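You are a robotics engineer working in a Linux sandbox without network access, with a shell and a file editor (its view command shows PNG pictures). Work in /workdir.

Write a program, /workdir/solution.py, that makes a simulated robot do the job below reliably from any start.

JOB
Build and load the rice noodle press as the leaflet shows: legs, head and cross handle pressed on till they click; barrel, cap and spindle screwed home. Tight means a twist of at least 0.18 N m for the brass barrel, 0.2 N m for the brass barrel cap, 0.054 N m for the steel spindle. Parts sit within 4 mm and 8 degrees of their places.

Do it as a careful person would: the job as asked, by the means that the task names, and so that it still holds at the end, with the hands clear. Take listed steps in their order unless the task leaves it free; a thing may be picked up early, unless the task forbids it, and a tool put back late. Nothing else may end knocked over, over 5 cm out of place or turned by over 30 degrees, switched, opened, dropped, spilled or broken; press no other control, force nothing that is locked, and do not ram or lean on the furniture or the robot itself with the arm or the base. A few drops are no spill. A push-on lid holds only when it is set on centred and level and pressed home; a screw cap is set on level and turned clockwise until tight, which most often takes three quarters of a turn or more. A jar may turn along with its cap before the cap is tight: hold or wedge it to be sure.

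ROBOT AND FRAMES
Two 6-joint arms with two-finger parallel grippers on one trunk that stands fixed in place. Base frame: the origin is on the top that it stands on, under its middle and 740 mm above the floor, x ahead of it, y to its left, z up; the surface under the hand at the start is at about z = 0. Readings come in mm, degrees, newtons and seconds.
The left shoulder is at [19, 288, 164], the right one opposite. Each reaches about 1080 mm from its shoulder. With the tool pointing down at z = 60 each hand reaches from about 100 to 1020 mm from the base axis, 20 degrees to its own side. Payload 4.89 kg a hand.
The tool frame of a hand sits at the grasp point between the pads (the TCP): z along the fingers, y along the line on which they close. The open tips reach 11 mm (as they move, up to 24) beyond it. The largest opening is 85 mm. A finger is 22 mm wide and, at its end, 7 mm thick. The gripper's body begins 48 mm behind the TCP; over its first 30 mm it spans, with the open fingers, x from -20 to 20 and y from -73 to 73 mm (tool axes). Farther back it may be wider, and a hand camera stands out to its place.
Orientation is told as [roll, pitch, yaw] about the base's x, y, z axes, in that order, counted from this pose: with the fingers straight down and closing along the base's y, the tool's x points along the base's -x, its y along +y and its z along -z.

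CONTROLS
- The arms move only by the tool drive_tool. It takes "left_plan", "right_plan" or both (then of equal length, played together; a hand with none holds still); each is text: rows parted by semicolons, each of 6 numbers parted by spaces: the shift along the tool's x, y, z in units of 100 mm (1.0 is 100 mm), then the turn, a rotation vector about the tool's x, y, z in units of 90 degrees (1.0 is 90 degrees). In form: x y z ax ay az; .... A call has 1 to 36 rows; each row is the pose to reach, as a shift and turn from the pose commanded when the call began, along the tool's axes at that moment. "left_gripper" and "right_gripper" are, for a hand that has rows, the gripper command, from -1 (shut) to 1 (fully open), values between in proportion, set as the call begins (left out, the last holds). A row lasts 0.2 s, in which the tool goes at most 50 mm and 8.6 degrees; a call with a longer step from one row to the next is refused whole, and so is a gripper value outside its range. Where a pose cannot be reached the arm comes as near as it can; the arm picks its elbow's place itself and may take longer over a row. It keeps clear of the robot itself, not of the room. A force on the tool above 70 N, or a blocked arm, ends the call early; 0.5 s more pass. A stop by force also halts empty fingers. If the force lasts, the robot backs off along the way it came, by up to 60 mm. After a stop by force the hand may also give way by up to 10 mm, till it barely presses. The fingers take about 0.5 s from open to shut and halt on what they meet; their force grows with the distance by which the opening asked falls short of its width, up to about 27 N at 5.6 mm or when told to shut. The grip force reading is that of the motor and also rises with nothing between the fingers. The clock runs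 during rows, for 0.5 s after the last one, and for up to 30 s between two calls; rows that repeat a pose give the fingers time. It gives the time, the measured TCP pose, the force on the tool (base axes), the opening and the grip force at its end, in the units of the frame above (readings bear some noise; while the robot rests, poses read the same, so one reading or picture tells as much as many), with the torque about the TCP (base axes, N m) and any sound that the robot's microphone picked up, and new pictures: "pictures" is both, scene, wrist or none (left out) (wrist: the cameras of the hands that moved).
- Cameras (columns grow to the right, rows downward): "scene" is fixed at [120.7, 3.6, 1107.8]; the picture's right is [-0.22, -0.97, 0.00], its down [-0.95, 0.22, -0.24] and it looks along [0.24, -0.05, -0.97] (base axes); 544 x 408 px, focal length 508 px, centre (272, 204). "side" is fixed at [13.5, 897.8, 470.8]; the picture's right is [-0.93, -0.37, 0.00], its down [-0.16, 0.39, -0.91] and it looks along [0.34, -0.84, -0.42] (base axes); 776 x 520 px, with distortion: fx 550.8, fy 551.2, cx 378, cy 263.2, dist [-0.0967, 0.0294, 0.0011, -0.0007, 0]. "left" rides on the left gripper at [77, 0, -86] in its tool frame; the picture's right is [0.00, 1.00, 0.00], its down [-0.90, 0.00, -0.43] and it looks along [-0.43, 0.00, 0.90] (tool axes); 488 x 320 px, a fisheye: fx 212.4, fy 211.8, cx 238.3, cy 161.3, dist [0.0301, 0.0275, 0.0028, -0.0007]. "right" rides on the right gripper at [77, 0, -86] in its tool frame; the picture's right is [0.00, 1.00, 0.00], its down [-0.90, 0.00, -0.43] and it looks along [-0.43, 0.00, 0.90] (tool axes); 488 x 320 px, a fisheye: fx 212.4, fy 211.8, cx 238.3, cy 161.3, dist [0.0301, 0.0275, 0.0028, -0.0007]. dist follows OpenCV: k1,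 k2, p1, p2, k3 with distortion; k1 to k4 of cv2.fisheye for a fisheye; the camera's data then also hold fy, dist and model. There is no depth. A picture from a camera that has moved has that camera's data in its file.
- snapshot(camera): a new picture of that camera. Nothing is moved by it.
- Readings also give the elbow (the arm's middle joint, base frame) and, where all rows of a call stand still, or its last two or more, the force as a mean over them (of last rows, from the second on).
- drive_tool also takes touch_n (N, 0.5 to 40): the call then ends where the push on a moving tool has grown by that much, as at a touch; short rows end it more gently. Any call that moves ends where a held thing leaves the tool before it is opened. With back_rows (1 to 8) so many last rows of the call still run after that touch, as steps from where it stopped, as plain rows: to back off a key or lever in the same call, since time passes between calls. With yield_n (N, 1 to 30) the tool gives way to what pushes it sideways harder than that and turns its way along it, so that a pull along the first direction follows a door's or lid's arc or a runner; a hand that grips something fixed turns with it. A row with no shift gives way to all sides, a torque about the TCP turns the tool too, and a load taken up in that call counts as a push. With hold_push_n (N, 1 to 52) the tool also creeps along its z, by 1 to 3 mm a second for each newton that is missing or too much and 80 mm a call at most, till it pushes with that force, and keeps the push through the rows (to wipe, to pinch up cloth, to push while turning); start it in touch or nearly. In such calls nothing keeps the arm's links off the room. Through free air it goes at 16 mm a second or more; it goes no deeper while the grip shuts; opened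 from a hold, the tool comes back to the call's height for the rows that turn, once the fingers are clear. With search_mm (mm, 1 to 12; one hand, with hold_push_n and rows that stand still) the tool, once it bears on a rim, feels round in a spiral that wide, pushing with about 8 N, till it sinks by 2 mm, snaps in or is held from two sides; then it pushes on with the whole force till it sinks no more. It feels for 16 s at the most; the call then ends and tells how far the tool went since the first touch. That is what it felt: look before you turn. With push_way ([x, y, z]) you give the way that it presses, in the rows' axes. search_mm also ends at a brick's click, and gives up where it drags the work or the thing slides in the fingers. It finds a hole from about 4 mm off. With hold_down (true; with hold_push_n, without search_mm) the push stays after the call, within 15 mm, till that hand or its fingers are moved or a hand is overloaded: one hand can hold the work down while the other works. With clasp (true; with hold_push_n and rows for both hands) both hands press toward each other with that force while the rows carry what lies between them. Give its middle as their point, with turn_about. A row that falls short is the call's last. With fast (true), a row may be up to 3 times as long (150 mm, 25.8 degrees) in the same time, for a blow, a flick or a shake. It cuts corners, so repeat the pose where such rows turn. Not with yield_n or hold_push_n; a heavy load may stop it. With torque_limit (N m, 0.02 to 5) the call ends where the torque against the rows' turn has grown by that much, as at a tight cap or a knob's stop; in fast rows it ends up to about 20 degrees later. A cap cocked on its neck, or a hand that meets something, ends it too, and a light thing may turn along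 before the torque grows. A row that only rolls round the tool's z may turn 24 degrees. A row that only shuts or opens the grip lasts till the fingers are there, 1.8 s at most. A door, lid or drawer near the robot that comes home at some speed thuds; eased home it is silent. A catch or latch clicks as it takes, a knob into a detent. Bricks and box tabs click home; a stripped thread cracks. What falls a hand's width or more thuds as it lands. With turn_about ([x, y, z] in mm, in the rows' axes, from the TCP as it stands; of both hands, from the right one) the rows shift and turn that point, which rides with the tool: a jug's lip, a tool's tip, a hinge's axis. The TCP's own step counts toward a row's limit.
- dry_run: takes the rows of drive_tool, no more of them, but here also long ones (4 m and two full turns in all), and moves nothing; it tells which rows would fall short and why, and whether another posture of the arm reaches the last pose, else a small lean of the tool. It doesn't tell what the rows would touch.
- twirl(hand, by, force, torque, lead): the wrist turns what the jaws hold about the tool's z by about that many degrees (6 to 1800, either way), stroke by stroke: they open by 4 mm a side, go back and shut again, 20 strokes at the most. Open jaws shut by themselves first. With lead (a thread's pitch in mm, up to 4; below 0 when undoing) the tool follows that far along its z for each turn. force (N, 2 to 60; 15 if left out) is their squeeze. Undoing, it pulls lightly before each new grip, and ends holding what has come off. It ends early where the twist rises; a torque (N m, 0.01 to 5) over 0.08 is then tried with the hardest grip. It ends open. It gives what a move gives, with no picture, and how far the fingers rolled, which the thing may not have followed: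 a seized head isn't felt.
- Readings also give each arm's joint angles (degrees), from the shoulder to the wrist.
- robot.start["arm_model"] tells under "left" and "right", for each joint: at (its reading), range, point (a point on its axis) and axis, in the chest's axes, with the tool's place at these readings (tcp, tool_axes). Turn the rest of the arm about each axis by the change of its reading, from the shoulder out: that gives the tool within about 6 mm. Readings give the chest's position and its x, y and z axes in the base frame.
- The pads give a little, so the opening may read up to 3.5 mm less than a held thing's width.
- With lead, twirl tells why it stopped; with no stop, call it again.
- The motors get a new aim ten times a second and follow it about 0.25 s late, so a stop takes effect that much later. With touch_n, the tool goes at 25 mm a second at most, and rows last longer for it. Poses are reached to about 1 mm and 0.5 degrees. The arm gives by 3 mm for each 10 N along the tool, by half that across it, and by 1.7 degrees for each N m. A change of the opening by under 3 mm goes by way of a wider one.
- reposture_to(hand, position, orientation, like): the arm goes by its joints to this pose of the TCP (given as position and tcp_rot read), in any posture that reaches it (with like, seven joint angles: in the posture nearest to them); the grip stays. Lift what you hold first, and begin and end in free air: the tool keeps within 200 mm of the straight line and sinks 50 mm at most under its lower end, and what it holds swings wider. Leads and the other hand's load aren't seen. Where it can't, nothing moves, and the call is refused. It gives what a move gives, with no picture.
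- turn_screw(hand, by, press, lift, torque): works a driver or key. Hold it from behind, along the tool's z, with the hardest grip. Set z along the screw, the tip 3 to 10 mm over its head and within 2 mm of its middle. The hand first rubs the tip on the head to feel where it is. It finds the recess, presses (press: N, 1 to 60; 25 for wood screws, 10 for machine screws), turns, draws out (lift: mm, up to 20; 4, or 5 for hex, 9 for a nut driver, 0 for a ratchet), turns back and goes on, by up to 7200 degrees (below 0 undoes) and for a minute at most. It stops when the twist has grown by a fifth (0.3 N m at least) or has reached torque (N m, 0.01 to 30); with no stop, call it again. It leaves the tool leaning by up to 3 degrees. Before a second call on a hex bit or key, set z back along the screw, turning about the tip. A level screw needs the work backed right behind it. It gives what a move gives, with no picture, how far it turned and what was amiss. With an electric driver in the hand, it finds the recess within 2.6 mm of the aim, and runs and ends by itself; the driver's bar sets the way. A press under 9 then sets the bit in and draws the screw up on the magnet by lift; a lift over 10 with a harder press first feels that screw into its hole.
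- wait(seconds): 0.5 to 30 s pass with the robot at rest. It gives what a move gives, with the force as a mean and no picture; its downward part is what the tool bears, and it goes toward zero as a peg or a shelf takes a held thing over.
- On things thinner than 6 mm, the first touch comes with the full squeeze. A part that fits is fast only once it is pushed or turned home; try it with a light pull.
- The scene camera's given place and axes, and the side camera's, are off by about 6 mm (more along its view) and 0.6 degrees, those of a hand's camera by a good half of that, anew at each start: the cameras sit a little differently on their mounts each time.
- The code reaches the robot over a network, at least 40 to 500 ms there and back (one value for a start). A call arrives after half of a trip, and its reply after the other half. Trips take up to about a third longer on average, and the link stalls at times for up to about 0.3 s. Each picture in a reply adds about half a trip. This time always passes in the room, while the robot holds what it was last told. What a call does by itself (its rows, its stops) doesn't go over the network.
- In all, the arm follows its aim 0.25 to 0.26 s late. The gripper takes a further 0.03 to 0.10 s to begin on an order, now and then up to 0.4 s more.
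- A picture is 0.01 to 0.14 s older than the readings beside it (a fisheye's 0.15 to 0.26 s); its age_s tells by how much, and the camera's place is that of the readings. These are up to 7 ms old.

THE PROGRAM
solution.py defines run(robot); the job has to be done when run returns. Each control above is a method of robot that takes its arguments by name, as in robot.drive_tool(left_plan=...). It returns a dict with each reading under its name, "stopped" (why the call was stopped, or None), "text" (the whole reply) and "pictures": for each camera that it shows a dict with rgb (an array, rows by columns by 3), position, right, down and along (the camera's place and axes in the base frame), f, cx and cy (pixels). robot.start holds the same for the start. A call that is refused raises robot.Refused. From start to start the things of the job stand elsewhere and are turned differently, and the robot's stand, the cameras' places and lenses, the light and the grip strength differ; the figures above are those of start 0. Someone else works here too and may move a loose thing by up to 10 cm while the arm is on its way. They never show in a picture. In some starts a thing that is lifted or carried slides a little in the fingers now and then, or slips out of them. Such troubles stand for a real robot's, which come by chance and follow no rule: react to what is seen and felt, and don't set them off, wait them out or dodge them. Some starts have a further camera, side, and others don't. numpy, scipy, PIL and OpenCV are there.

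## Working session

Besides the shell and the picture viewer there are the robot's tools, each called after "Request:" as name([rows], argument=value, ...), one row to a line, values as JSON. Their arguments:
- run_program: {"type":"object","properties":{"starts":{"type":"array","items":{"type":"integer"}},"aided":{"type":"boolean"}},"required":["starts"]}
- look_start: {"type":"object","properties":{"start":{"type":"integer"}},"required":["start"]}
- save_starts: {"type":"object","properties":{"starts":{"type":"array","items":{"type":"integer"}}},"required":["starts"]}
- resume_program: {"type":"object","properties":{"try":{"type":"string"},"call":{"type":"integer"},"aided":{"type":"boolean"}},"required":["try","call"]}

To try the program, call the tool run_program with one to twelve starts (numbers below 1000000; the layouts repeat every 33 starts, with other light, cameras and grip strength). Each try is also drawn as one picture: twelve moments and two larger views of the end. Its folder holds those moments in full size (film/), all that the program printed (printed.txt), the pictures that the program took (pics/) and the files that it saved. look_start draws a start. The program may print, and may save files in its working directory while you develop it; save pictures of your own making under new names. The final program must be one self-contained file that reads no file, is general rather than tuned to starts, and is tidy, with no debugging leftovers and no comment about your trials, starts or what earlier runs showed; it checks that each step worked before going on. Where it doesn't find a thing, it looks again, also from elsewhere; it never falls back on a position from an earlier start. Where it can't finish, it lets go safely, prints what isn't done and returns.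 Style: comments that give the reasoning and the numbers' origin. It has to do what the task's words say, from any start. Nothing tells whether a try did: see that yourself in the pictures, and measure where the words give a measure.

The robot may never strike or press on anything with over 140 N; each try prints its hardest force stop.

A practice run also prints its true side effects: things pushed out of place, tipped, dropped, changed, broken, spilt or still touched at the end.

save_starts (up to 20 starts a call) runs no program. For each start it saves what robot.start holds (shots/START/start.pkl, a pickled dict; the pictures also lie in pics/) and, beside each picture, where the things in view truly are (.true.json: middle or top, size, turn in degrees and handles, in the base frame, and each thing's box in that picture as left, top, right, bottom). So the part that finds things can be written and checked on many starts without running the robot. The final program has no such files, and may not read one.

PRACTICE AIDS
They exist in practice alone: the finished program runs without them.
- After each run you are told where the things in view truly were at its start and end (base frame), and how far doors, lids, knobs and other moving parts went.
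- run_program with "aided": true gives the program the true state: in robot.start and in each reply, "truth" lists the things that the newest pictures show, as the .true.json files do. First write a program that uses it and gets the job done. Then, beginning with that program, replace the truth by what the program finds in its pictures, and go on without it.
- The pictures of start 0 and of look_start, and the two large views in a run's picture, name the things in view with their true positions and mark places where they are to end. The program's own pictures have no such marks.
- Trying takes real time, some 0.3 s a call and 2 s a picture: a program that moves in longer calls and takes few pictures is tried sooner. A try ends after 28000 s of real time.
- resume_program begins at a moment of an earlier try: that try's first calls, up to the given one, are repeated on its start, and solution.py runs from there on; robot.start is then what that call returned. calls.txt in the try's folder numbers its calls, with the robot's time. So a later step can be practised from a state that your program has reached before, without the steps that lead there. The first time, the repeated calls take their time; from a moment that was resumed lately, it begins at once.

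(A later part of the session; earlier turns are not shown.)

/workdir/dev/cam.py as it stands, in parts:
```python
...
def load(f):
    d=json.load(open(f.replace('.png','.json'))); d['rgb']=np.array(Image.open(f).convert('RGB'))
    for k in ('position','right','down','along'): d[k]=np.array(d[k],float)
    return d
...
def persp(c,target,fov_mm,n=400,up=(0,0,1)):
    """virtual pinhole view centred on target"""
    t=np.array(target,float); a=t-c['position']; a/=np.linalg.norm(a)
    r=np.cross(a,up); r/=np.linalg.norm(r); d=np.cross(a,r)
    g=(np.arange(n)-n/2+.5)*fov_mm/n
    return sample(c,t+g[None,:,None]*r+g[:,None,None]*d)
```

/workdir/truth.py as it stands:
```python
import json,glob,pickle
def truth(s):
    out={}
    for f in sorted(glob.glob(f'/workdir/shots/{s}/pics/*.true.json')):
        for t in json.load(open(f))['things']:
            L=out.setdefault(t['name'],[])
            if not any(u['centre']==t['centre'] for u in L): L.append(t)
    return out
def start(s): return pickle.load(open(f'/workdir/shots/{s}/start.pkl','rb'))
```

View /tmp/m.png

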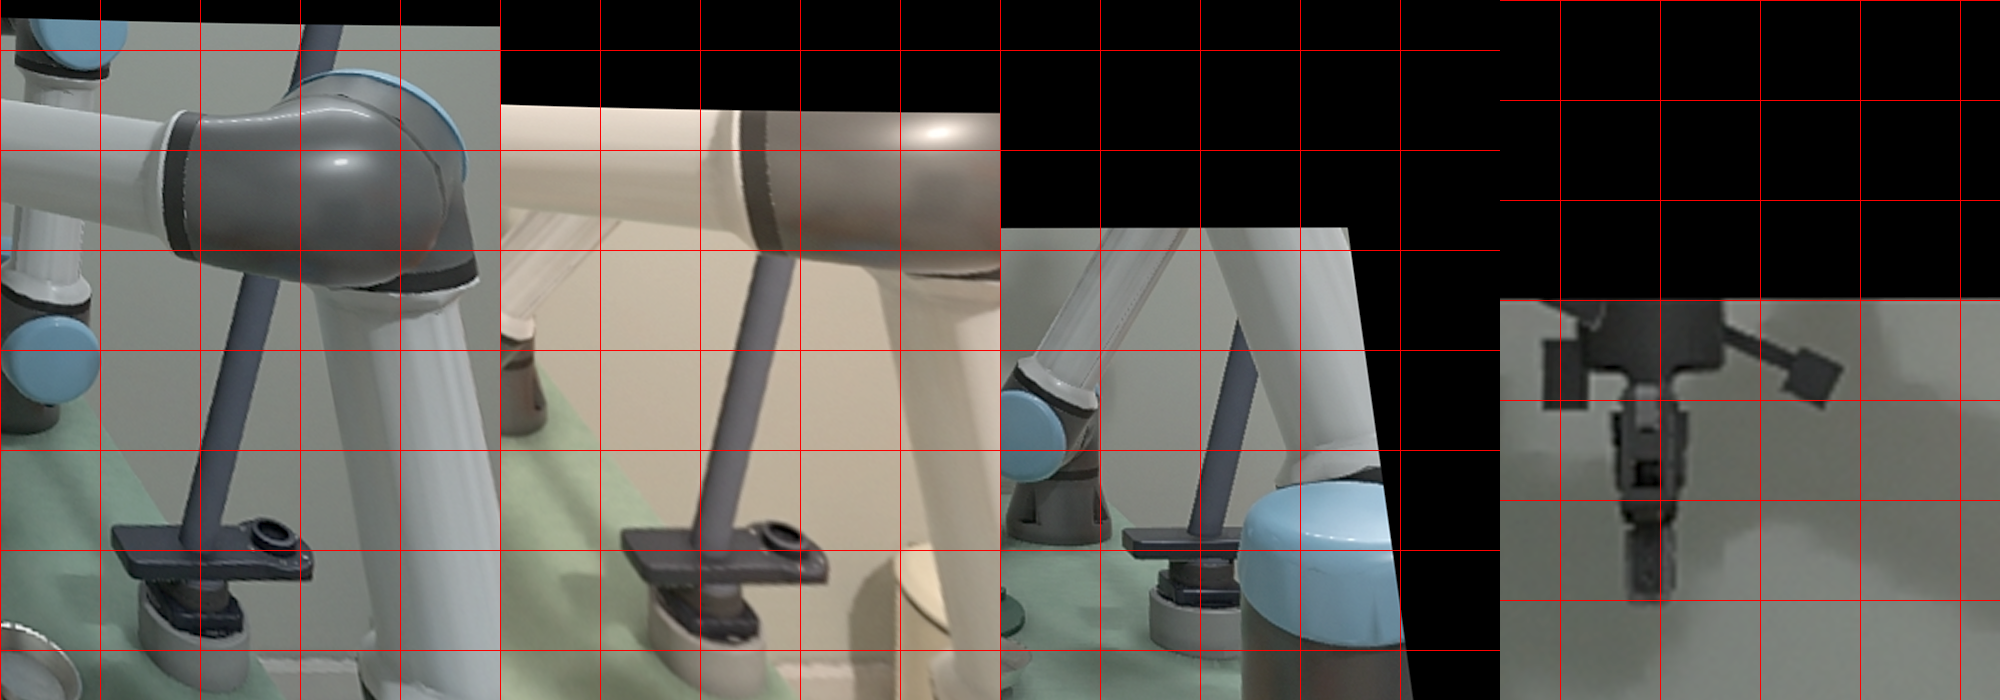

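```bash
mkdir -p /workdir/src; cd /workdir
cat > src/s1_geometry.py <<'E'
"""Builds and loads the rice noodle press in the order of its leaflet.

Lengths are mm, angles degrees, poses 4 x 4 matrices in the base frame. The parts are found and
measured with the two hand cameras, since the fixed cameras may stand anywhere.
"""
import itertools

import cv2
import numpy as np
from scipy import ndimage
from scipy.spatial.transform import Rotation

X, Y, Z = np.eye(3)
SIDES = ("left", "right")


class Trouble(Exception):
    """A step has not worked; the text tells how."""


# ---------------------------------------------------------------------------------- geometry

def unit(v):
    return v / (np.linalg.norm(v, axis=-1, keepdims=True) + 1e-12)


def shift(*v):
    pose = np.eye(4)
    pose[:3, 3] = v[0] if len(v) == 1 else v
    return pose


def turn(vector):
    pose = np.eye(4)
    pose[:3, :3] = Rotation.from_rotvec(vector, degrees=True).as_matrix()
    return pose


def turn_of(pose):
    return Rotation.from_matrix(pose[:3, :3]).as_rotvec(degrees=True)


def inverse(pose):
    out = np.eye(4)
    out[:3, :3] = pose[:3, :3].T
    out[:3, 3] = -pose[:3, :3].T @ pose[:3, 3]
    return out


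def apply(pose, points):
    return np.asarray(points, float) @ pose[:3, :3].T + pose[:3, 3]


def angle_between(a, b):
    return np.degrees(np.arccos(np.clip(unit(a) @ unit(b), -1, 1)))


def tilt_of(pose):
    return angle_between(pose[:3, 2], Z)


def yaw_of(pose):
    return np.degrees(np.arctan2(pose[1, 0], pose[0, 0]))


def wrap(angle, period=360.0):
    return (angle + period / 2) % period - period / 2


def heading(angle):
    return np.array([np.cos(np.radians(angle)), np.sin(np.radians(angle)), 0.0])


def gap(a, b):
    return np.linalg.norm(a[:3, 3] - b[:3, 3])


def blend(a, b, share):
    pose = a @ turn(turn_of(inverse(a) @ b) * share)
    pose[:3, 3] = a[:3, 3] + (b[:3, 3] - a[:3, 3]) * share
    return pose


DOWN = turn(180 * Y)  # the tool's axes at roll, pitch and yaw 0


def tool_pose(position, roll=0.0, pitch=0.0, yaw=0.0):
    return shift(position) @ turn(yaw * Z) @ turn(pitch * Y) @ turn(roll * X) @ DOWN


# ---------------------------------------------------------------------------------- the arms

# The right arm's chain as start["arm_model"] gives it; the left arm is its mirror image.
SHOULDER = np.array([60.0, -420.0, 164.0])
UPPER_ARM, FOREARM, OFFSET, WRIST, TOOL = 425.0, 392.0, 134.0, 100.0, 242.0
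MIRROR = {"right": np.ones(3), "left": np.array([1.0, -1.0, 1.0])}
# Joint ranges less a few degrees. The elbow stops at 156, as dry_run refuses 159, and at 12 and
# the second wrist joint at 25 and 155 to stay off the poses where the arm could flip.
JOINT_LOW = np.array([-165.0, -90.0, 12.0, -60.0, 25.0, -170.0])
JOINT_HIGH = np.array([165.0, 108.0, 156.0, 267.0, 155.0, 170.0])


def chain(side, joints):
    """Tool poses and link capsules (start, end, radius) for rows of six joint angles."""
    swing, lift, bend, pitch, yaw, roll = np.radians(np.atleast_2d(joints)).T[:, :, None]
    ahead = np.cos(swing) * X + np.sin(swing) * Y
    aside = np.cos(swing) * Y - np.sin(swing) * X

    def leaning(angle):
        return np.sin(angle) * ahead + np.cos(angle) * Z

    shoulder = SHOULDER + 0 * ahead
    elbow = shoulder + UPPER_ARM * leaning(lift)
    wrist = elbow + FOREARM * leaning(lift + bend)
    link = leaning(lift + bend - pitch + np.pi / 2)
    centre = wrist + OFFSET * aside + WRIST * link
    z = aside * np.cos(yaw) - leaning(lift + bend - pitch) * np.sin(yaw)
    x = -link * np.cos(roll) - np.cross(z, link) * np.sin(roll)
    flip = MIRROR[side]
    tool = np.zeros((len(z), 4, 4))
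    tool[:, :3, 0], tool[:, :3, 2], tool[:, :3, 3] = x * flip, z * flip, (centre + TOOL * z) * flip
    tool[:, :3, 1], tool[:, 3, 3] = np.cross(tool[:, :3, 2], tool[:, :3, 0]), 1
    links = [  # the housings and tubes of this kind of arm, from the foot to the flange
        (shoulder - 150 * Z, shoulder - 140 * Z, 76), (shoulder - 100 * Z, shoulder + 20 * Z, 60),
        (shoulder + 38 * aside, shoulder + 158 * aside, 60),
        (shoulder + 138 * aside, elbow + 138 * aside, 52),
        (elbow + 27 * aside, elbow + 147 * aside, 57), (elbow + 7 * aside, wrist + 7 * aside, 40),
        (wrist - 13 * aside, wrist + OFFSET * aside, 42),
        (wrist + OFFSET * aside - 10 * link, centre + 10 * link, 42),
        (centre - 20 * z, centre + 130 * z, 42)]
    return tool, [(a * flip, b * flip, radius) for a, b, radius in links]


def solve_arm(side, pose):
    """Joint angles for a tool pose in the posture that the arms start in, or None."""
    x, z, tcp = (pose[:3, k] * MIRROR[side] for k in (0, 2, 3))
    centre = tcp - TOOL * z - SHOULDER
    reach = np.hypot(centre[0], centre[1])
    if reach < OFFSET + 10:
        return None
    swing = np.degrees(np.arctan2(centre[1], centre[0]) - np.arcsin(OFFSET / reach))
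    ahead, aside = heading(swing), heading(swing + 90)
    lean = np.arctan2(-z @ ahead, -z[2])
    link = ahead * np.cos(lean) - Z * np.sin(lean)
    out, up = (centre - WRIST * link) @ ahead, (centre - WRIST * link)[2]
    cosine = (out ** 2 + up ** 2 - UPPER_ARM ** 2 - FOREARM ** 2) / (2 * UPPER_ARM * FOREARM)
    if abs(cosine) > 1:
        return None
    bend = np.arccos(cosine)
    lift = np.arctan2(out, up) - np.arctan2(FOREARM * np.sin(bend), UPPER_ARM + FOREARM * cosine)
    roll = np.arctan2(x @ np.cross(link, z), -x @ link)
    joints = np.r_[swing, np.degrees([lift, bend, lift + bend - lean, np.arccos(z @ aside), roll])]
    return joints if np.all((joints >= JOINT_LOW) & (joints <= JOINT_HIGH)) else None


FULL_OPEN = 85.0


def tip_reach(opening):
    """How far the finger tips lie beyond the TCP: 11 mm open, 24 mm shut, on 57 mm links."""
    return np.sqrt(57.0 ** 2 - (opening / 2 - 5) ** 2) - 32.5


def hand_spheres(opening):
    """The gripper and its camera as spheres (x, y, z, radius) in the tool frame."""
    tip, half = tip_reach(opening), opening / 2
    spheres = [(0, 0, -100, 40), (80, 0, -100, 21), (55, 0, -115, 12)]
    for sign in (-1, 1):
        spheres += [(x, sign * (half + 3.5), tip - back, 3.5)
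                    for x in (-7.5, 0, 7.5) for back in (3.5, 10, 17, 24, 31)]
        spheres += [(x, sign * (half + 8), tip - 40, 9) for x in (-5, 5)]
        spheres += [(x, sign * (half + 12), tip - 54, 14) for x in (-5, 5)]
        spheres += [(0, sign * (0.6 * half + 28), tip - 72, 20), (0, sign * 22, -72, 24)]
    return np.array(spheres, float)


def link_spheres(links):
    """Capsules as rows of spheres: centres (poses, spheres, 3) and radii."""
    centres, radii = [], []
    for start, end, radius in links:
        count = int(np.linalg.norm(end[0] - start[0]) / radius) + 2
        centres.append(start[:, None] + (end - start)[:, None] * np.linspace(0, 1, count)[:, None])
        radii += [radius] * count
    return np.concatenate(centres, 1), np.array(radii, float)


def capsule_distance(points, start, end, radius):
    run, offset = end - start, points - start
    share = np.clip((offset * run).sum(-1) / ((run * run).sum(-1) + 1e-9), 0, 1)
    return np.linalg.norm(offset - share[..., None] * run, axis=-1) - radius


def cylinder_distance(points, start, end, radius):
    length, offset = np.linalg.norm(end - start), points - start
    along = offset @ (end - start) / length
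    out = np.sqrt(np.maximum((offset * offset).sum(-1) - along ** 2, 0)) - radius
    over = np.abs(along - length / 2) - length / 2
    return np.hypot(np.maximum(out, 0), np.maximum(over, 0)) + np.minimum(np.maximum(out, over), 0)


def box_distance(points, pose, half):
    over = np.abs(apply(inverse(pose), points)) - half
    return np.linalg.norm(np.maximum(over, 0), axis=-1) + np.minimum(over.max(-1), 0)
E
python3 - <<'E'
import sys,pickle,re; sys.path.insert(0,'/workdir/src'); sys.path.insert(0,'/workdir')
from s1_geometry import *
import s1_geometry as G
from truth import *
for s in (0,5):
    S=start(s)
    for h in SIDES:
        q=np.delete(S[h+'_joint angles'],2); T=tool_pose(S[h+'_position'],*S[h+'_tcp_rot'])
        print((solve_arm(h,T)-q).round(1),np.abs(chain(h,q)[0][0]-T).max().round(2))
T=tool_pose([400,100,100],10,-20,50); print(np.abs(chain('left',solve_arm('left',T))[0][0]-T).max(), tip_reach(85),tip_reach(0))
G.JOINT_HIGH[:]=400; G.JOINT_LOW[:]=-400
D=pickle.load(open('/workdir/runs/008_start0/probe.pkl','rb'))
A=[];B=[]
MAST=[((0,0,0),(0,0,40),52),((-85,0,100),(52,0,100),32),((0,0,105),(-180,0,850),20)]
for k,(a,b,R,t) in enumerate(D):
    m=re.search(r'short: row 2 \(row 2: (.*?); short by ([\d.]+) mm and ([\d.]+)',t)
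    if not m or 'meet' not in m[1]: continue
    p=b+(a-b)/np.linalg.norm(a-b)*float(m[2]); T=shift(p); T[:3,:3]=R
    q=solve_arm('right',T)
    if q is None or q[2]>156: continue
    tool,links=chain('right',q); hs=hand_spheres(85)
    c,r=link_spheres(links[7:]); c=np.r_[c[0],apply(T,hs[:,:3])]; r=np.r_[r,hs[:,3]]
    d=min((capsule_distance(c,a_[0],b_[0],r_)-r).min() for a_,b_,r_ in links[:4])
    c2,r2=link_spheres(links[4:]); c2=np.r_[c2[0],c]; r2=np.r_[r2,r]
    dm=min((capsule_distance(c2,np.array(a_,float),np.array(b_,float),r_)-r2).min() for a_,b_,r_ in MAST)
    (A if d<dm else B).append((round(min(d,dm)),int(q[2])))
print(sorted(A)); print(sorted(B))
E
```

```text
[ 0.   0.  -0.   0.   0.   0.1] 0.17
[ 0.   0.1 -0.  -0.  -0.  -0.1] 0.46
[-0.  0. -0.  0.  0. -0.] 0.45
[ 0.  -0.   0.   0.1 -0.  -0.1] 0.4
1.7053025658242404e-13 10.427264063762557 24.28027826631356
[(6, 140), (6, 152), (9, 150), (10, 148), (11, 149), (12, 140), (14, 135), (15, 141), (15, 147), (16, 134), (16, 155), (17, 135), (17, 136), (17, 140), (17, 141), (17, 150), (18, 144), (18, 147), (19, 141), (19, 146), (19, 147), (19, 148), (19, 149), (20, 145), (20, 153), (21, 134), (21, 139), (21, 146), (21, 151), (21, 153), (22, 132), (22, 134), (22, 137), (22, 147), (22, 151), (22, 152), (23, 134), (23, 135), (23, 136), (23, 140), (23, 141), (23, 142), (23, 148), (23, 154), (24, 137), (24, 138), (24, 155), (25, 133), (25, 135), (25, 150), (26, 129), (26, 131), (26, 134), (26, 135), (26, 151), (27, 137), (27, 140), (27, 140), (27, 144), (27, 155), (28, 135), (28, 144), (28, 149), (28, 152), (29, 141), (29, 143), (29, 153), (29, 153), (30, 137), (30, 138), (30, 142), (30, 148), (30, 149), (30, 150), (30, 151), (30, 152), (30, 154), (30, 155), (31, 137), (31, 138), (31, 138), (31, 144), (31, 144), (31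, 145), (31, 154), (32, 145), (32, 145), (32, 147), (32, 147), (32, 154), (33, 141), (33, 145), (33, 147), (33, 152), (34, 138), (34, 141), (34, 146), (34, 147), (34, 150), (34, 150), (35, 144), (35, 146), (35, 150), (35, 151)]
[(-60, 153), (-51, 155), (-45, 152), (-44, 130), (-37, 144), (-34, 126), (-33, 125), (-33, 130), (-32, 124), (-30, 133), (-29, 143), (-27, 103), (-24, 138), (-23, 154), (-21, 133), (-21, 139), (-21, 144), (-19, 128), (-19, 132), (-18, 132), (-17, 122), (-17, 143), (-17, 153), (-15, 130), (-15, 131), (-14, 139), (-10, 143), (-8, 137), (-7, 125), (-7, 138), (-7, 144), (-6, 128), (-6, 135), (-5, 123), (-5, 129), (-5, 130), (-4, 116), (-4, 116), (-3, 114), (-3, 127), (-3, 132), (-2, 116), (-2, 129), (-1, 120), (-1, 130), (-1, 135), (0, 138), (0, 140), (1, 101), (1, 121), (1, 122), (1, 125), (2, 155), (3, 135), (3, 141), (4, 127), (4, 137), (6, 114), (6, 125), (7, 100), (7, 116), (7, 123), (7, 126), (8, 119), (19, 144), (20, 148), (21, 153), (28, 143)]
```

```bash
cd /workdir; cat > src/s4_motion.py <<'E'


# ---------------------------------------------------------------------------------- the room

# The camera mast between the arms, as capsules: foot, plate, pole.
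MAST = [((0, 0, 0), (0, 0, 40), 52), ((-85, 0, 100), (52, 0, 100), 32),
        ((0, 0, 105), (-180, 0, 850), 20)]
SHELF_FRONT, SHELF_UNDER = 400.0, 650.0
LEAFLET_HALF_WIDTH, LEAFLET_TOP, LEAFLET_SLOPE = 210.0, 265.0, 63.0  # an A3 sheet on an easel
BOARD_TOP = 12.0
SAFE_HEIGHT = 105.0  # over the tallest loose part: the legs in their holders reach 86


class Room:
    """What the arms have to keep clear of. Until they are seen, walls and leaflet count as near."""

    def __init__(self):
        self.side_wall = -565.0
        self.back_wall = 730.0
        self.leaflet = shift(460, 0, 0)  # the middle of its lower edge, x away from the robot
        self.leaflet_half_width = 400.0
        self.boards = []  # pose and half sizes
        self.parts = {}

    def fixed_distance(self, points):
        x, y, z = np.moveaxis(points, -1, 0)
        distance = np.minimum(y - self.side_wall, self.back_wall - x)
        distance = np.minimum(distance, np.maximum(SHELF_FRONT - x, SHELF_UNDER - z))
        for start, end, radius in MAST:
            mast = capsule_distance(points, np.array(start, float), np.array(end, float), radius)
            distance = np.minimum(distance, mast - 8)
        x, y, z = np.moveaxis(apply(inverse(self.leaflet), points), -1, 0)
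        slope = np.radians(LEAFLET_SLOPE)
        easel = np.maximum(np.maximum(z * np.cos(slope) - x * np.sin(slope), z - LEAFLET_TOP),
                           np.abs(y) - self.leaflet_half_width)
        return np.minimum(distance, easel)

    def floor_distance(self, points):
        distance = points[..., 2]
        for pose, half in self.boards:
            distance = np.minimum(distance, box_distance(points, pose, half))
        return distance

    def part_distance(self, points, skip=()):
        distance = np.full(points.shape[:-1], 500.0)
        for name, part in self.parts.items():
            if name not in skip:
                distance = np.minimum(distance, part.distance(points))
        return distance


# ---------------------------------------------------------------------------------- moving

ROW_MM, ROW_DEGREES, ROWS = 45.0, 8.0, 36  # just under what one row and one call may hold
SELF_MARGIN = 33.0  # the controller halts the hand 6 to 35 mm off its own shoulder


class Arm:
    """One arm: its readings, its commanded pose and moves that keep clear of the room."""

    def __init__(self, robot, side, room, readings):
        self.robot, self.side, self.room, self.readings = robot, side, room, readings
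        self.other = None
        self.aim = self.pose
        self.load = None  # the name of the part in the fingers
        self.load_spheres = np.zeros((0, 4))
        self.random = np.random.default_rng(0)

    def read(self, name):
        return self.readings[f"{self.side}_{name}"]

    @property
    def pose(self):
        return tool_pose(self.read("position"), *self.read("tcp_rot"))

    @property
    def joints(self):
        return np.delete(self.read("joint angles"), 2)  # the third reading is no joint

    @property
    def opening(self):
        return float(np.clip(self.read("grip_width"), 0, FULL_OPEN))

    @property
    def force(self):
        return np.array(self.read("contact_force"))

    def call(self, control, **arguments):
        reply = getattr(self.robot, control)(**arguments)
        self.readings.update(reply)
        return reply

    def spheres(self, joints, opening, load):
        """Centres and radii of the arm's spheres, then the hand's, with the link capsules."""
        tool, links = chain(self.side, joints)
        centres, radii = link_spheres(links[2:])
        hand = np.vstack([hand_spheres(opening), load])
        carried = np.einsum("nij,kj->nki", tool[:, :3, :3], hand[:, :3]) + tool[:, None, :3, 3]
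        return np.concatenate([centres, carried], 1), np.r_[radii, hand[:, 3]], len(hand), links

    def clearance(self, joints, opening=None, load=None, skip=()):
        """For each row of joints: the slack left over the margins to robot and room, the
        distance to the parts, and the hand's height over table and boards."""
        opening = self.opening if opening is None else opening
        load = self.load_spheres if load is None else load
        centres, radii, count, links = self.spheres(joints, opening, load)
        slack = (self.room.fixed_distance(centres) - radii).min(1) - 12
        hand = slice(-count - 5, None)  # with the last wrist housing
        for start, end, radius in links[:4]:
            own = capsule_distance(centres[:, hand], start[:, None], end[:, None], radius)
            slack = np.minimum(slack, (own - radii[hand]).min(1) - SELF_MARGIN)
        start, end, radius = links[5]
        own = capsule_distance(centres[:, -count:], start[:, None], end[:, None], radius)
        slack = np.minimum(slack, (own - radii[-count:]).min(1) - 15)
        tool, others = chain(self.other.side, self.other.joints)
        others = [(a[0], b[0], r) for a, b, r in others]
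        others.append((apply(tool[0], (0, 0, -80)), apply(tool[0], (0, 0, -30)), 95))
        for start, end, radius in others:
            between = capsule_distance(centres, start, end, radius) - radii
            slack = np.minimum(slack, between.min(1) - SELF_MARGIN)
        parts = (self.room.part_distance(centres, (self.load, *skip)) - radii).min(1)
        floor = (self.room.floor_distance(centres) - radii).min(1)
        return slack, parts, floor

    def solve_line(self, poses, step=12.0):
        """Joint angles all along straight moves through the poses, or None if out of reach."""
        rows = [solve_arm(self.side, poses[0])]
        for a, b in zip(poses, poses[1:]):
            count = int(max(gap(a, b) / step, np.linalg.norm(turn_of(inverse(a) @ b)) / 6)) + 1
            rows += [solve_arm(self.side, blend(a, b, (k + 1) / count)) for k in range(count)]
        if any(row is None for row in rows) or np.abs(np.diff(rows, axis=0)).max(initial=0) > 40:
            return None
        return np.array(rows)

    def route(self, goal):
        """Joint angles along a free way to the goal: direct, or by one or two poses between."""
        start = self.joints
        slack, parts, floor = self.clearance(np.array([start, goal]))
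        least = (min(0, slack.min()) - 1, min(25, parts.min() - 1),
                 min(SAFE_HEIGHT - BOARD_TOP, floor.min() - 1))

        def between(a, b, step):
            return np.linspace(a, b, int(np.abs(b - a).max() / step) + 2)

        def free(a, b):
            return all((value >= bound).all()
                       for value, bound in zip(self.clearance(between(a, b, 2.5)), least))

        def way(*points):
            return np.vstack([between(a, b, 0.5) for a, b in zip(points, points[1:])])

        if free(start, goal):
            return way(start, goal)
        ends = chain(self.side, np.array([start, goal]))[0][:, :3, 3]
        vias = []
        for _ in range(400):
            share = self.random.uniform(-0.1, 1.1)
            place = ends[0] + (ends[1] - ends[0]) * share + self.random.normal(0, 70, 3) + 50 * Z
            via = solve_arm(self.side, tool_pose(place, *self.random.normal(0, 12, 2)))
            if via is not None:
                via[5] = start[5] + (goal[5] - start[5]) * self.random.uniform()
                vias.append(via)
        vias = np.array(vias).reshape(-1, 6)
        if len(vias):
            vias = vias[np.all([v >= b for v, b in zip(self.clearance(vias), least)], 0)]
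        vias = sorted(vias, key=lambda q: np.linalg.norm(q - start) + np.linalg.norm(q - goal))
        from_start, to_goal = [], []
        for via in vias[:60]:
            first, second = free(start, via), free(via, goal)
            if first and second:
                return way(start, via, goal)
            from_start += [via] * first
            to_goal += [via] * second
        for a, b in itertools.product(from_start[:8], to_goal[:8]):
            if free(a, b):
                return way(start, a, b, goal)
        raise Trouble(f"the {self.side} arm finds no free way")

    def drive(self, poses, opening=None, **options):
        """One call of drive_tool through the poses; keeps track of the commanded pose."""
        steps = [inverse(self.aim) @ pose for pose in poses]
        rows = [np.r_[step[:3, 3] / 100, turn_of(step) / 90] for step in steps]
        options[f"{self.side}_plan"] = "; ".join(" ".join(f"{v:.5f}" for v in r) for r in rows)
        if opening is not None:
            options[f"{self.side}_gripper"] = float(np.clip(opening / FULL_OPEN * 2 - 1, -1, 1))
        reply = self.call("drive_tool", **options)
        astray = gap(self.pose, poses[-1]) > 7 + 0.3 * np.linalg.norm(self.force) \
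            or np.linalg.norm(turn_of(inverse(self.pose) @ poses[-1])) > 3
        reply["arrived"] = not (reply["stopped"] or astray)
        self.aim = poses[-1] if reply["arrived"] and "hold_push_n" not in options else self.pose
        return reply

    def play(self, path, speed=1.0, rest=1, opening=None, **options):
        """Drives along a finely sampled path of poses, easing in and out."""
        steps = [max(gap(a, b) / ROW_MM, np.linalg.norm(turn_of(inverse(a) @ b)) / ROW_DEGREES)
                 for a, b in zip(path, path[1:])]
        done = np.r_[0, np.cumsum(steps)] + 1e-9 * np.arange(len(path))
        count = 1
        while True:
            k = np.arange(count)
            sizes = speed * np.minimum(1, np.minimum((k + 1) / 3, (count - k) / 4))
            if sizes.sum() >= done[-1]:
                break
            count += 1
        marks = np.interp(np.cumsum(sizes) / sizes.sum() * done[-1], done, np.arange(len(path)))
        lows = np.minimum(marks.astype(int), len(path) - 2)
        poses = [blend(path[low], path[low + 1], mark - low) for low, mark in zip(lows, marks)]
        poses += poses[-1:] * rest
        while True:
            count = 1  # a call's rows are rotation vectors, so it turns by less than half a turn
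            while count < min(ROWS, len(poses)) and \
                    np.linalg.norm(turn_of(inverse(self.aim) @ poses[count])) < 170:
                count += 1
            reply = self.drive(poses[:count], opening, **options)
            poses, opening = poses[count:], None
            if not poses or not reply["arrived"]:
                return reply

    def line(self, goal, speed=1.0, **options):
        return self.play([self.aim, goal], speed, **options)

    def travel(self, goal, opening=None, rest=2):
        """Goes to a pose through free air."""
        joints = solve_arm(self.side, goal)
        if joints is None:
            raise Trouble(f"a pose is out of the {self.side} arm's reach")
        for _ in range(2):
            path = [self.aim, *chain(self.side, self.route(joints))[0][2:-1], goal]
            if self.play(path, rest=rest, opening=opening)["arrived"]:
                return
        raise Trouble(f"the {self.side} arm is stopped on its way")

    def settle(self, goal, within=0.5):
        """The joints stick by a few mm after a move; small nudges take that out."""
        for _ in range(4):
            miss = inverse(self.pose) @ goal
            if np.linalg.norm(miss[:3, 3]) < within and np.linalg.norm(turn_of(miss)) < 0.6:
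                break
            nudge = blend(np.eye(4), miss, 0.7)
            if np.linalg.norm(turn_of(miss)) < 0.45:
                nudge[:3, :3] = np.eye(3)
            self.line(self.aim @ nudge, 0.1, rest=0)
        self.aim = blend(self.pose, goal, 0.5)

    def set_opening(self, opening):
        return self.drive([self.aim], opening)
E
cat > dev/build.sh <<'E'
#!/bin/bash
# usage: build.sh main.py [modules...]
cd /workdir; m=$1; shift
if [ $# -eq 0 ]; then cat src/s*.py > solution.py; else for k in "$@"; do cat src/s$k*.py; done > solution.py; fi
[ -n "$m" ] && [ "$m" != "-" ] && cat $m >> solution.py
python3 -c "import ast;ast.parse(open('/workdir/solution.py').read())" && wc -l solution.py; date
E
chmod +x dev/build.sh
cat > dev/main_mech1.py <<'E'

import time
def mk(robot):
    room=Room(); rd=dict(robot.start)
    L,R=Arm(robot,'left',room,rd),Arm(robot,'right',room,rd); L.other,R.other=R,L
    room.side_wall=-625; room.leaflet=shift(505,89,0); room.leaflet_half_width=210
    return room,L,R
SKIP=('clock','left_','right_','chest','left joints','right joints')
def rep(a,tag,r):
    extra=[l for l in r['text'].split('\n') if not l.startswith(SKIP)]
    print(tag,r['clock'],a.read('position'),a.read('tcp_rot'),'F',a.read('contact_force'),'T',a.read('torque'),'w',a.read('grip_width'),a.read('finger_force'),extra)
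def run(robot):
    t0=time.time()
    room,L,R=mk(robot)
    legs=[(414,192),(414,262),(413,332)]
    for k,(x,y) in enumerate(legs):
        L.travel(tool_pose([x,y,130],0,0,0),opening=45)
        L.settle(tool_pose([x,y,130],0,0,0))
        r=L.line(tool_pose([x,y,74]),0.4); rep(L,'down',r)
        r=L.set_opening(0); rep(L,'grip',r)
        r=L.line(tool_pose([x,y,150]),0.4,pictures='wrist'); rep(L,'up',r)
        s=np.array([320,9,0])+75*heading(-3+120*k)
        L.travel(tool_pose(s+150*Z)); L.line(tool_pose(s+90*Z),0.5); L.settle(tool_pose(s+90*Z))
        r=L.line(tool_pose(s+60*Z),0.1,touch_n=3); rep(L,'touch',r)
        if k==0:
            for f in (5,10,15,20,25,30):
                r=L.drive([L.aim]*6,hold_push_n=f); rep(L,f'push{f}',r)
        else:
            r=L.drive([L.aim]*6,hold_push_n=25,search_mm=5); rep(L,'search',r)
        r=L.call('wait',seconds=0.5); rep(L,'wait',r)
        r=L.line(L.aim@shift(0,0,-3),0.1,touch_n=6); rep(L,'pull',r)
        r=L.set_opening(45); rep(L,'open',r)
        r=L.line(tool_pose(s+150*Z),0.5,pictures='wrist')
    print('real',time.time()-t0)
E
dev/build.sh dev/main_mech1.py 1 4
```

```text
483 solution.py
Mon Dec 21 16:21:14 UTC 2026
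```

Request:
run_program(starts=[0])

```text
start 0: the program ran to its end; ended at 107 s after 54 calls; force stops 0; side effects: none; picture: runs/009_start0/film.png
truly, at the start (base frame, mm): noodle press base middle [320.0, 9.0, 11.0], turned -93.0 degrees; noodle dish middle [230.0, 188.0, 21.0], turned -143.0 degrees; pierced brass disc middle [238.0, -150.0, 23.0], turned -90.0 degrees; rice dough roll middle [428.0, -364.0, 29.0], turned -73.0 degrees; wooden piston middle [168.0, -163.0, 13.0], turned 173.0 degrees; steel leg middle [413.0, 332.0, 50.0], turned -89.0 degrees; steel leg middle [414.0, 262.0, 50.0], turned -89.0 degrees; steel leg middle [414.0, 192.0, 50.0], turned -89.0 degrees; three-armed press head middle [270.0, 386.0, 24.0], turned -118.0 degrees; brass barrel middle [422.0, -219.0, 46.0], turned 165.0 degrees; brass barrel cap middle [246.0, -234.0, 23.0], turned -135.0 degrees; steel spindle middle [393.0, -126.0, 44.0], turned 117.0 degrees; cross handle middle [323.0, -295.0, 27.0], turned -90.0 degrees; noodle press leaflet middle [601.0, 89.0, 133.0], turned -92.0 degrees; press barrel board middle [328.0, -240.0, 17.0], turned -90.0 degrees; press frame board middle [323.0, 282.0, 12.0], turned -89.0 degrees
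truly, at the end (base frame, mm): noodle press base middle [320.0, 9.0, 11.0], turned -93.0 degrees; noodle dish middle [230.0, 188.0, 21.0], turned -143.0 degrees; pierced brass disc middle [238.0, -150.0, 23.0], turned -90.0 degrees; rice dough roll middle [428.0, -364.0, 29.0], turned -73.0 degrees; wooden piston middle [168.0, -163.0, 13.0], turned 173.0 degrees; steel leg middle [281.0, -52.0, 47.0], turned -88.0 degrees; steel leg middle [287.0, 73.0, 48.0], turned -89.0 degrees; steel leg middle [392.0, 6.0, 47.0], turned -89.0 degrees; three-armed press head middle [270.0, 387.0, 24.0], turned -118.0 degrees; brass barrel middle [422.0, -219.0, 46.0], turned 165.0 degrees; brass barrel cap middle [246.0, -234.0, 23.0], turned -135.0 degrees; steel spindle middle [393.0, -126.0, 44.0], turned 117.0 degrees; cross handle middle [323.0, -295.0, 27.0], turned -90.0 degrees; press barrel board middle [328.0, -240.0, 17.0], turned -90.0 degrees; noodle press leaflet middle [601.0, 89.0, 133.0], turned -92.0 degrees; press frame board middle [323.0, 282.0, 12.0], turned -89.0 degrees
 -1.1] T [-0.06, -0.01, 0.0] w 16.7 27.0 []
touch 58.6 [285.3, 75.5, 81.5] [0.1, 0.0, 0.0] F [-0.1, -0.4, 1.1] T [0.01, 0.0, 0.01] w 16.7 27.1 ["stopped in row 5 (left hand): the force on the tool changed by as much as was asked; the commanded pose now lies on the row's line, as far along as the tool got"]
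search 63.5 [287.8, 73.1, 71.4] [0.0, -0.6, 0.0] F [0.4, -0.4, 1.0] T [-0.01, -0.02, 0.02] w 16.7 27.0 ['the left tool went since the first touch: [2.1, -2.3, -10.1]', 'heard: snap', 'stopped in row 6 (left hand): it sank and bears again, or is held from two sides; the commanded pose is now the measured one']
wait 64.7 [287.8, 73.1, 71.5] [-0.1, -0.6, 0.0] F [-0.3, -0.1, 1.1] T [0.02, 0.02, 0.02] w 16.7 27.0 []
pull 66.1 [287.9, 73.0, 72.4] [-0.2, -0.7, 0.0] F [-0.5, -0.5, 3.0] T [0.02, -0.02, -0.01] w 16.7 26.9 ['heard: pop', "stopped in row 3 (left hand): the force on the tool changed by as much as was asked; the commanded pose now lies on the row's line, as far along as the tool got"]
open 67.2 [287.6, 73.1, 71.3] [-0.2, -0.6, 0.0] F [-1.2, -0.8, -0.4] T [-0.01, -0.02, -0.03] w 44.9 0.1 []
down 77.7 [412.9, 332.1, 74.1] [-0.2, 0.1, 0.0] F [0.3, 0.3, -0.7] T [0.0, 0.04, 0.01] w 44.9 0.1 []
grip 79.0 [412.9, 332.1, 74.3] [0.3, 0.0, 0.0] F [-0.6, 0.5, 0.6] T [-0.03, 0.03, -0.03] w 16.8 26.4 []
up 81.4 [412.6, 331.0, 150.0] [0.3, 0.0, 0.0] F [0.0, -0.2, -2.6] T [0.02, 0.01, -0.02] w 16.8 27.1 []
touch 88.9 [278.9, -54.3, 81.0] [0.1, 0.0, 0.0] F [0.5, 0.4, 0.5] T [-0.03, 0.05, -0.01] w 16.8 26.6 ["stopped in row 5 (left hand): the force on the tool changed by as much as was asked; the commanded pose now lies on the row's line, as far along as the tool got"]
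search 101.0 [281.7, -51.4, 69.4] [0.2, -1.4, -0.7] F [0.7, 0.2, 1.0] T [-0.01, 0.0, -0.01] w 16.8 27.3 ['the left tool went since the first touch: [2.2, 2.8, -11.6]', 'heard: snap', 'stopped in row 6 (left hand): it sank and bears again, or is held from two sides; the commanded pose is now the measured one']
wait 102.2 [281.7, -51.4, 69.4] [0.2, -1.4, -0.7] F [-1.5, -0.5, 0.0] T [0.02, -0.01, 0.01] w 16.8 26.6 []
pull 103.6 [281.7, -51.5, 69.4] [0.2, -1.4, -0.7] F [-0.4, 0.4, -0.4] T [0.02, 0.01, -0.02] w 16.8 26.5 ["stopped in row 4 (left hand): the force on the tool changed by as much as was asked; the commanded pose now lies on the row's line, as far along as the tool got"]
open 104.8 [281.7, -51.5, 69.4] [0.2, -1.4, -0.7] F [0.0, 0.1, 0.3] T [-0.01, 0.01, 0.04] w 44.8 0.2 []
real 155.4880039691925
```

```bash
cd /workdir; head -14 $(ls -d runs/* | tail -1)/printed.txt
```

```text
down 7.8 [414.6, 193.9, 74.4] [0.0, 0.0, 0.0] F [0.4, -0.5, -0.5] T [0.01, 0.0, 0.02] w 45.2 0.1 []
grip 9.1 [414.7, 193.7, 74.5] [-0.1, -0.1, 0.0] F [0.2, -0.6, 0.1] T [-0.05, 0.0, -0.02] w 16.7 27.3 []
up 11.5 [413.1, 191.7, 150.0] [0.0, 0.0, 0.0] F [0.1, 0.1, -0.5] T [0.03, 0.02, -0.02] w 16.7 26.8 []
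touch 20.0 [392.9, 6.8, 80.0] [0.0, 0.0, 0.0] F [0.0, -0.7, -0.8] T [0.0, -0.02, -0.02] w 16.7 26.4 ["stopped in row 6 (left hand): the force on the tool changed by as much as was asked; the commanded pose now lies on the row's line, as far along as the tool got"]
push5 21.9 [392.8, 6.2, 78.8] [-0.4, 0.1, 0.0] F [-3.2, -3.2, 4.1] T [-0.15, 0.1, 0.01] w 16.7 26.9 []
push10 23.8 [392.2, 5.7, 71.4] [-0.2, 0.2, 0.0] F [-5.9, -2.8, 6.6] T [-0.02, 0.07, -0.01] w 16.7 27.2 ['heard: snap']
push15 25.7 [392.2, 5.7, 71.4] [-0.2, 0.2, -0.1] F [-7.8, -2.5, 15.6] T [0.0, 0.19, -0.03] w 16.7 26.4 []
push20 27.7 [392.3, 5.7, 71.4] [-0.3, 0.2, -0.1] F [-8.2, -2.5, 18.7] T [0.03, 0.19, -0.01] w 16.7 27.1 []
push25 29.6 [393.0, 5.6, 68.3] [-0.2, 0.0, 0.0] F [-5.3, 0.5, 19.8] T [0.08, 0.13, 0.01] w 16.7 26.4 []
push30 31.5 [394.9, 5.5, 59.0] [-0.2, -0.2, 0.0] F [-2.5, 1.1, 20.8] T [0.08, 0.11, 0.0] w 16.7 26.7 []
wait 32.7 [394.9, 5.5, 59.0] [-0.2, -0.2, 0.0] F [-1.7, 0.4, 19.7] T [0.06, 0.11, 0.0] w 16.7 27.1 []
pull 34.2 [394.8, 5.5, 59.0] [-0.3, -0.2, 0.0] F [0.9, -1.8, 14.0] T [0.01, 0.07, 0.0] w 16.7 26.5 []
open 35.8 [394.9, 5.5, 58.9] [-0.2, -0.2, 0.0] F [-0.1, 0.9, 0.6] T [-0.02, -0.01, 0.04] w 44.6 0.1 []
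down 44.2 [413.9, 262.7, 74.7] [-0.2, 0.1, 0.0] F [0.2, -0.6, -0.7] T [-0.01, -0.01, -0.03] w 44.6 0.1 []
```

```bash
cd /workdir
cat > dev/main_mech2.py <<'E'
def run(robot):
    t0=time.time()
    room,L,R=mk(robot)
    L.line(L.aim@shift(0,0,-10),0.3,opening=85)
    for t,yaw,pitch in (([330,330,130],0,10),([330,330,130],-60,0),([330,330,100],-100,-20),([300,300,100],60,-15),([300,250,100],0,0),([310,190,100],90,0)):
        try:
            L.travel(tool_pose(t,0,pitch,yaw)); r=L.call('snapshot',camera='left')
        except Trouble as e: print(t,e)
    print('real',time.time()-t0)
E
sed -n '1,/^def run/p' dev/main_mech1.py | sed '$d' > dev/pre.py; cat dev/pre.py dev/main_mech2.py > /tmp/main.py; dev/build.sh /tmp/main.py 1 4; tail -3 runs/009_start0/calls.txt
```

```text
469 solution.py
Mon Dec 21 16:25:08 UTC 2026
52 103.6 s drive_tool
53 104.8 s drive_tool
54 107.1 s drive_tool
```

Request:
resume_program(try="009_start0", call=54)

```text
start 0: the program ran to its end; ended at 135 s after 13 calls; force stops 0; side effects: none; picture: runs/010_start0/film.png
truly, at the start (base frame, mm): noodle press base middle [320.0, 9.0, 11.0], turned -93.0 degrees; noodle dish middle [230.0, 188.0, 21.0], turned -143.0 degrees; pierced brass disc middle [238.0, -150.0, 23.0], turned -90.0 degrees; rice dough roll middle [428.0, -364.0, 29.0], turned -73.0 degrees; wooden piston middle [168.0, -163.0, 13.0], turned 173.0 degrees; steel leg middle [413.0, 332.0, 50.0], turned -89.0 degrees; steel leg middle [414.0, 262.0, 50.0], turned -89.0 degrees; steel leg middle [414.0, 192.0, 50.0], turned -89.0 degrees; three-armed press head middle [270.0, 386.0, 24.0], turned -118.0 degrees; brass barrel middle [422.0, -219.0, 46.0], turned 165.0 degrees; brass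 barrel cap middle [246.0, -234.0, 23.0], turned -135.0 degrees; steel spindle middle [393.0, -126.0, 44.0], turned 117.0 degrees; cross handle middle [323.0, -295.0, 27.0], turned -90.0 degrees; noodle press leaflet middle [601.0, 89.0, 133.0], turned -92.0 degrees; press barrel board middle [328.0, -240.0, 17.0], turned -90.0 degrees; press frame board middle [323.0, 282.0, 12.0], turned -89.0 degrees
truly, at the end (base frame, mm): noodle press base middle [320.0, 9.0, 11.0], turned -93.0 degrees; noodle dish middle [229.0, 188.0, 21.0], turned -143.0 degrees; pierced brass disc middle [238.0, -150.0, 23.0], turned -90.0 degrees; rice dough roll middle [428.0, -364.0, 29.0], turned -73.0 degrees; wooden piston middle [168.0, -163.0, 13.0], turned 173.0 degrees; steel leg middle [281.0, -52.0, 48.0], turned -85.0 degrees; steel leg middle [287.0, 73.0, 48.0], turned -89.0 degrees; steel leg middle [392.0, 6.0, 47.0], turned -89.0 degrees; three-armed press head middle [269.0, 387.0, 24.0], turned -118.0 degrees; brass barrel middle [422.0, -219.0, 46.0], turned 165.0 degrees; brass barrel cap middle [246.0, -234.0, 23.0], turned -135.0 degrees; steel spindle middle [393.0, -126.0, 44.0], turned 117.0 degrees; cross handle middle [323.0, -295.0, 27.0], turned -90.0 degrees; press frame board middle [322.0, 282.0, 12.0], turned -90.0 degrees; noodle press leaflet middle [601.0, 89.0, 133.0], turned -92.0 degrees; press barrel board middle [328.0, -240.0, 17.0], turned -90.0 degrees
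real 27.903812885284424
```

```bash
cd /workdir; python3 - <<'E'
import sys; sys.path.insert(0,'/workdir/dev')
from cam import *
import glob
L=sorted(glob.glob('runs/010_start0/pics/*left.png'))
print(L)
ims=[persp(load(f),[270,386,20],190,480,up=(0,0,1)) for f in L[-6:] ]
L=sorted(glob.glob('runs/009_start0/pics/*left.png'))
ims+=[cv2.resize(load(f)['rgb'][40:280,124:364],(480,480),interpolation=cv2.INTER_CUBIC) for f in (L[1],L[-1])]
im=np.vstack([np.hstack(ims[i:i+4]) for i in range(0,len(ims),4)])
Image.fromarray((255*(im/255)**0.75).astype('uint8')).save('/tmp/m.png')
E
```

```text
['runs/010_start0/pics/070_left.png', 'runs/010_start0/pics/074_left.png', 'runs/010_start0/pics/077_left.png', 'runs/010_start0/pics/079_left.png', 'runs/010_start0/pics/082_left.png', 'runs/010_start0/pics/084_left.png', 'runs/010_start0/pics/087_left.png']
```

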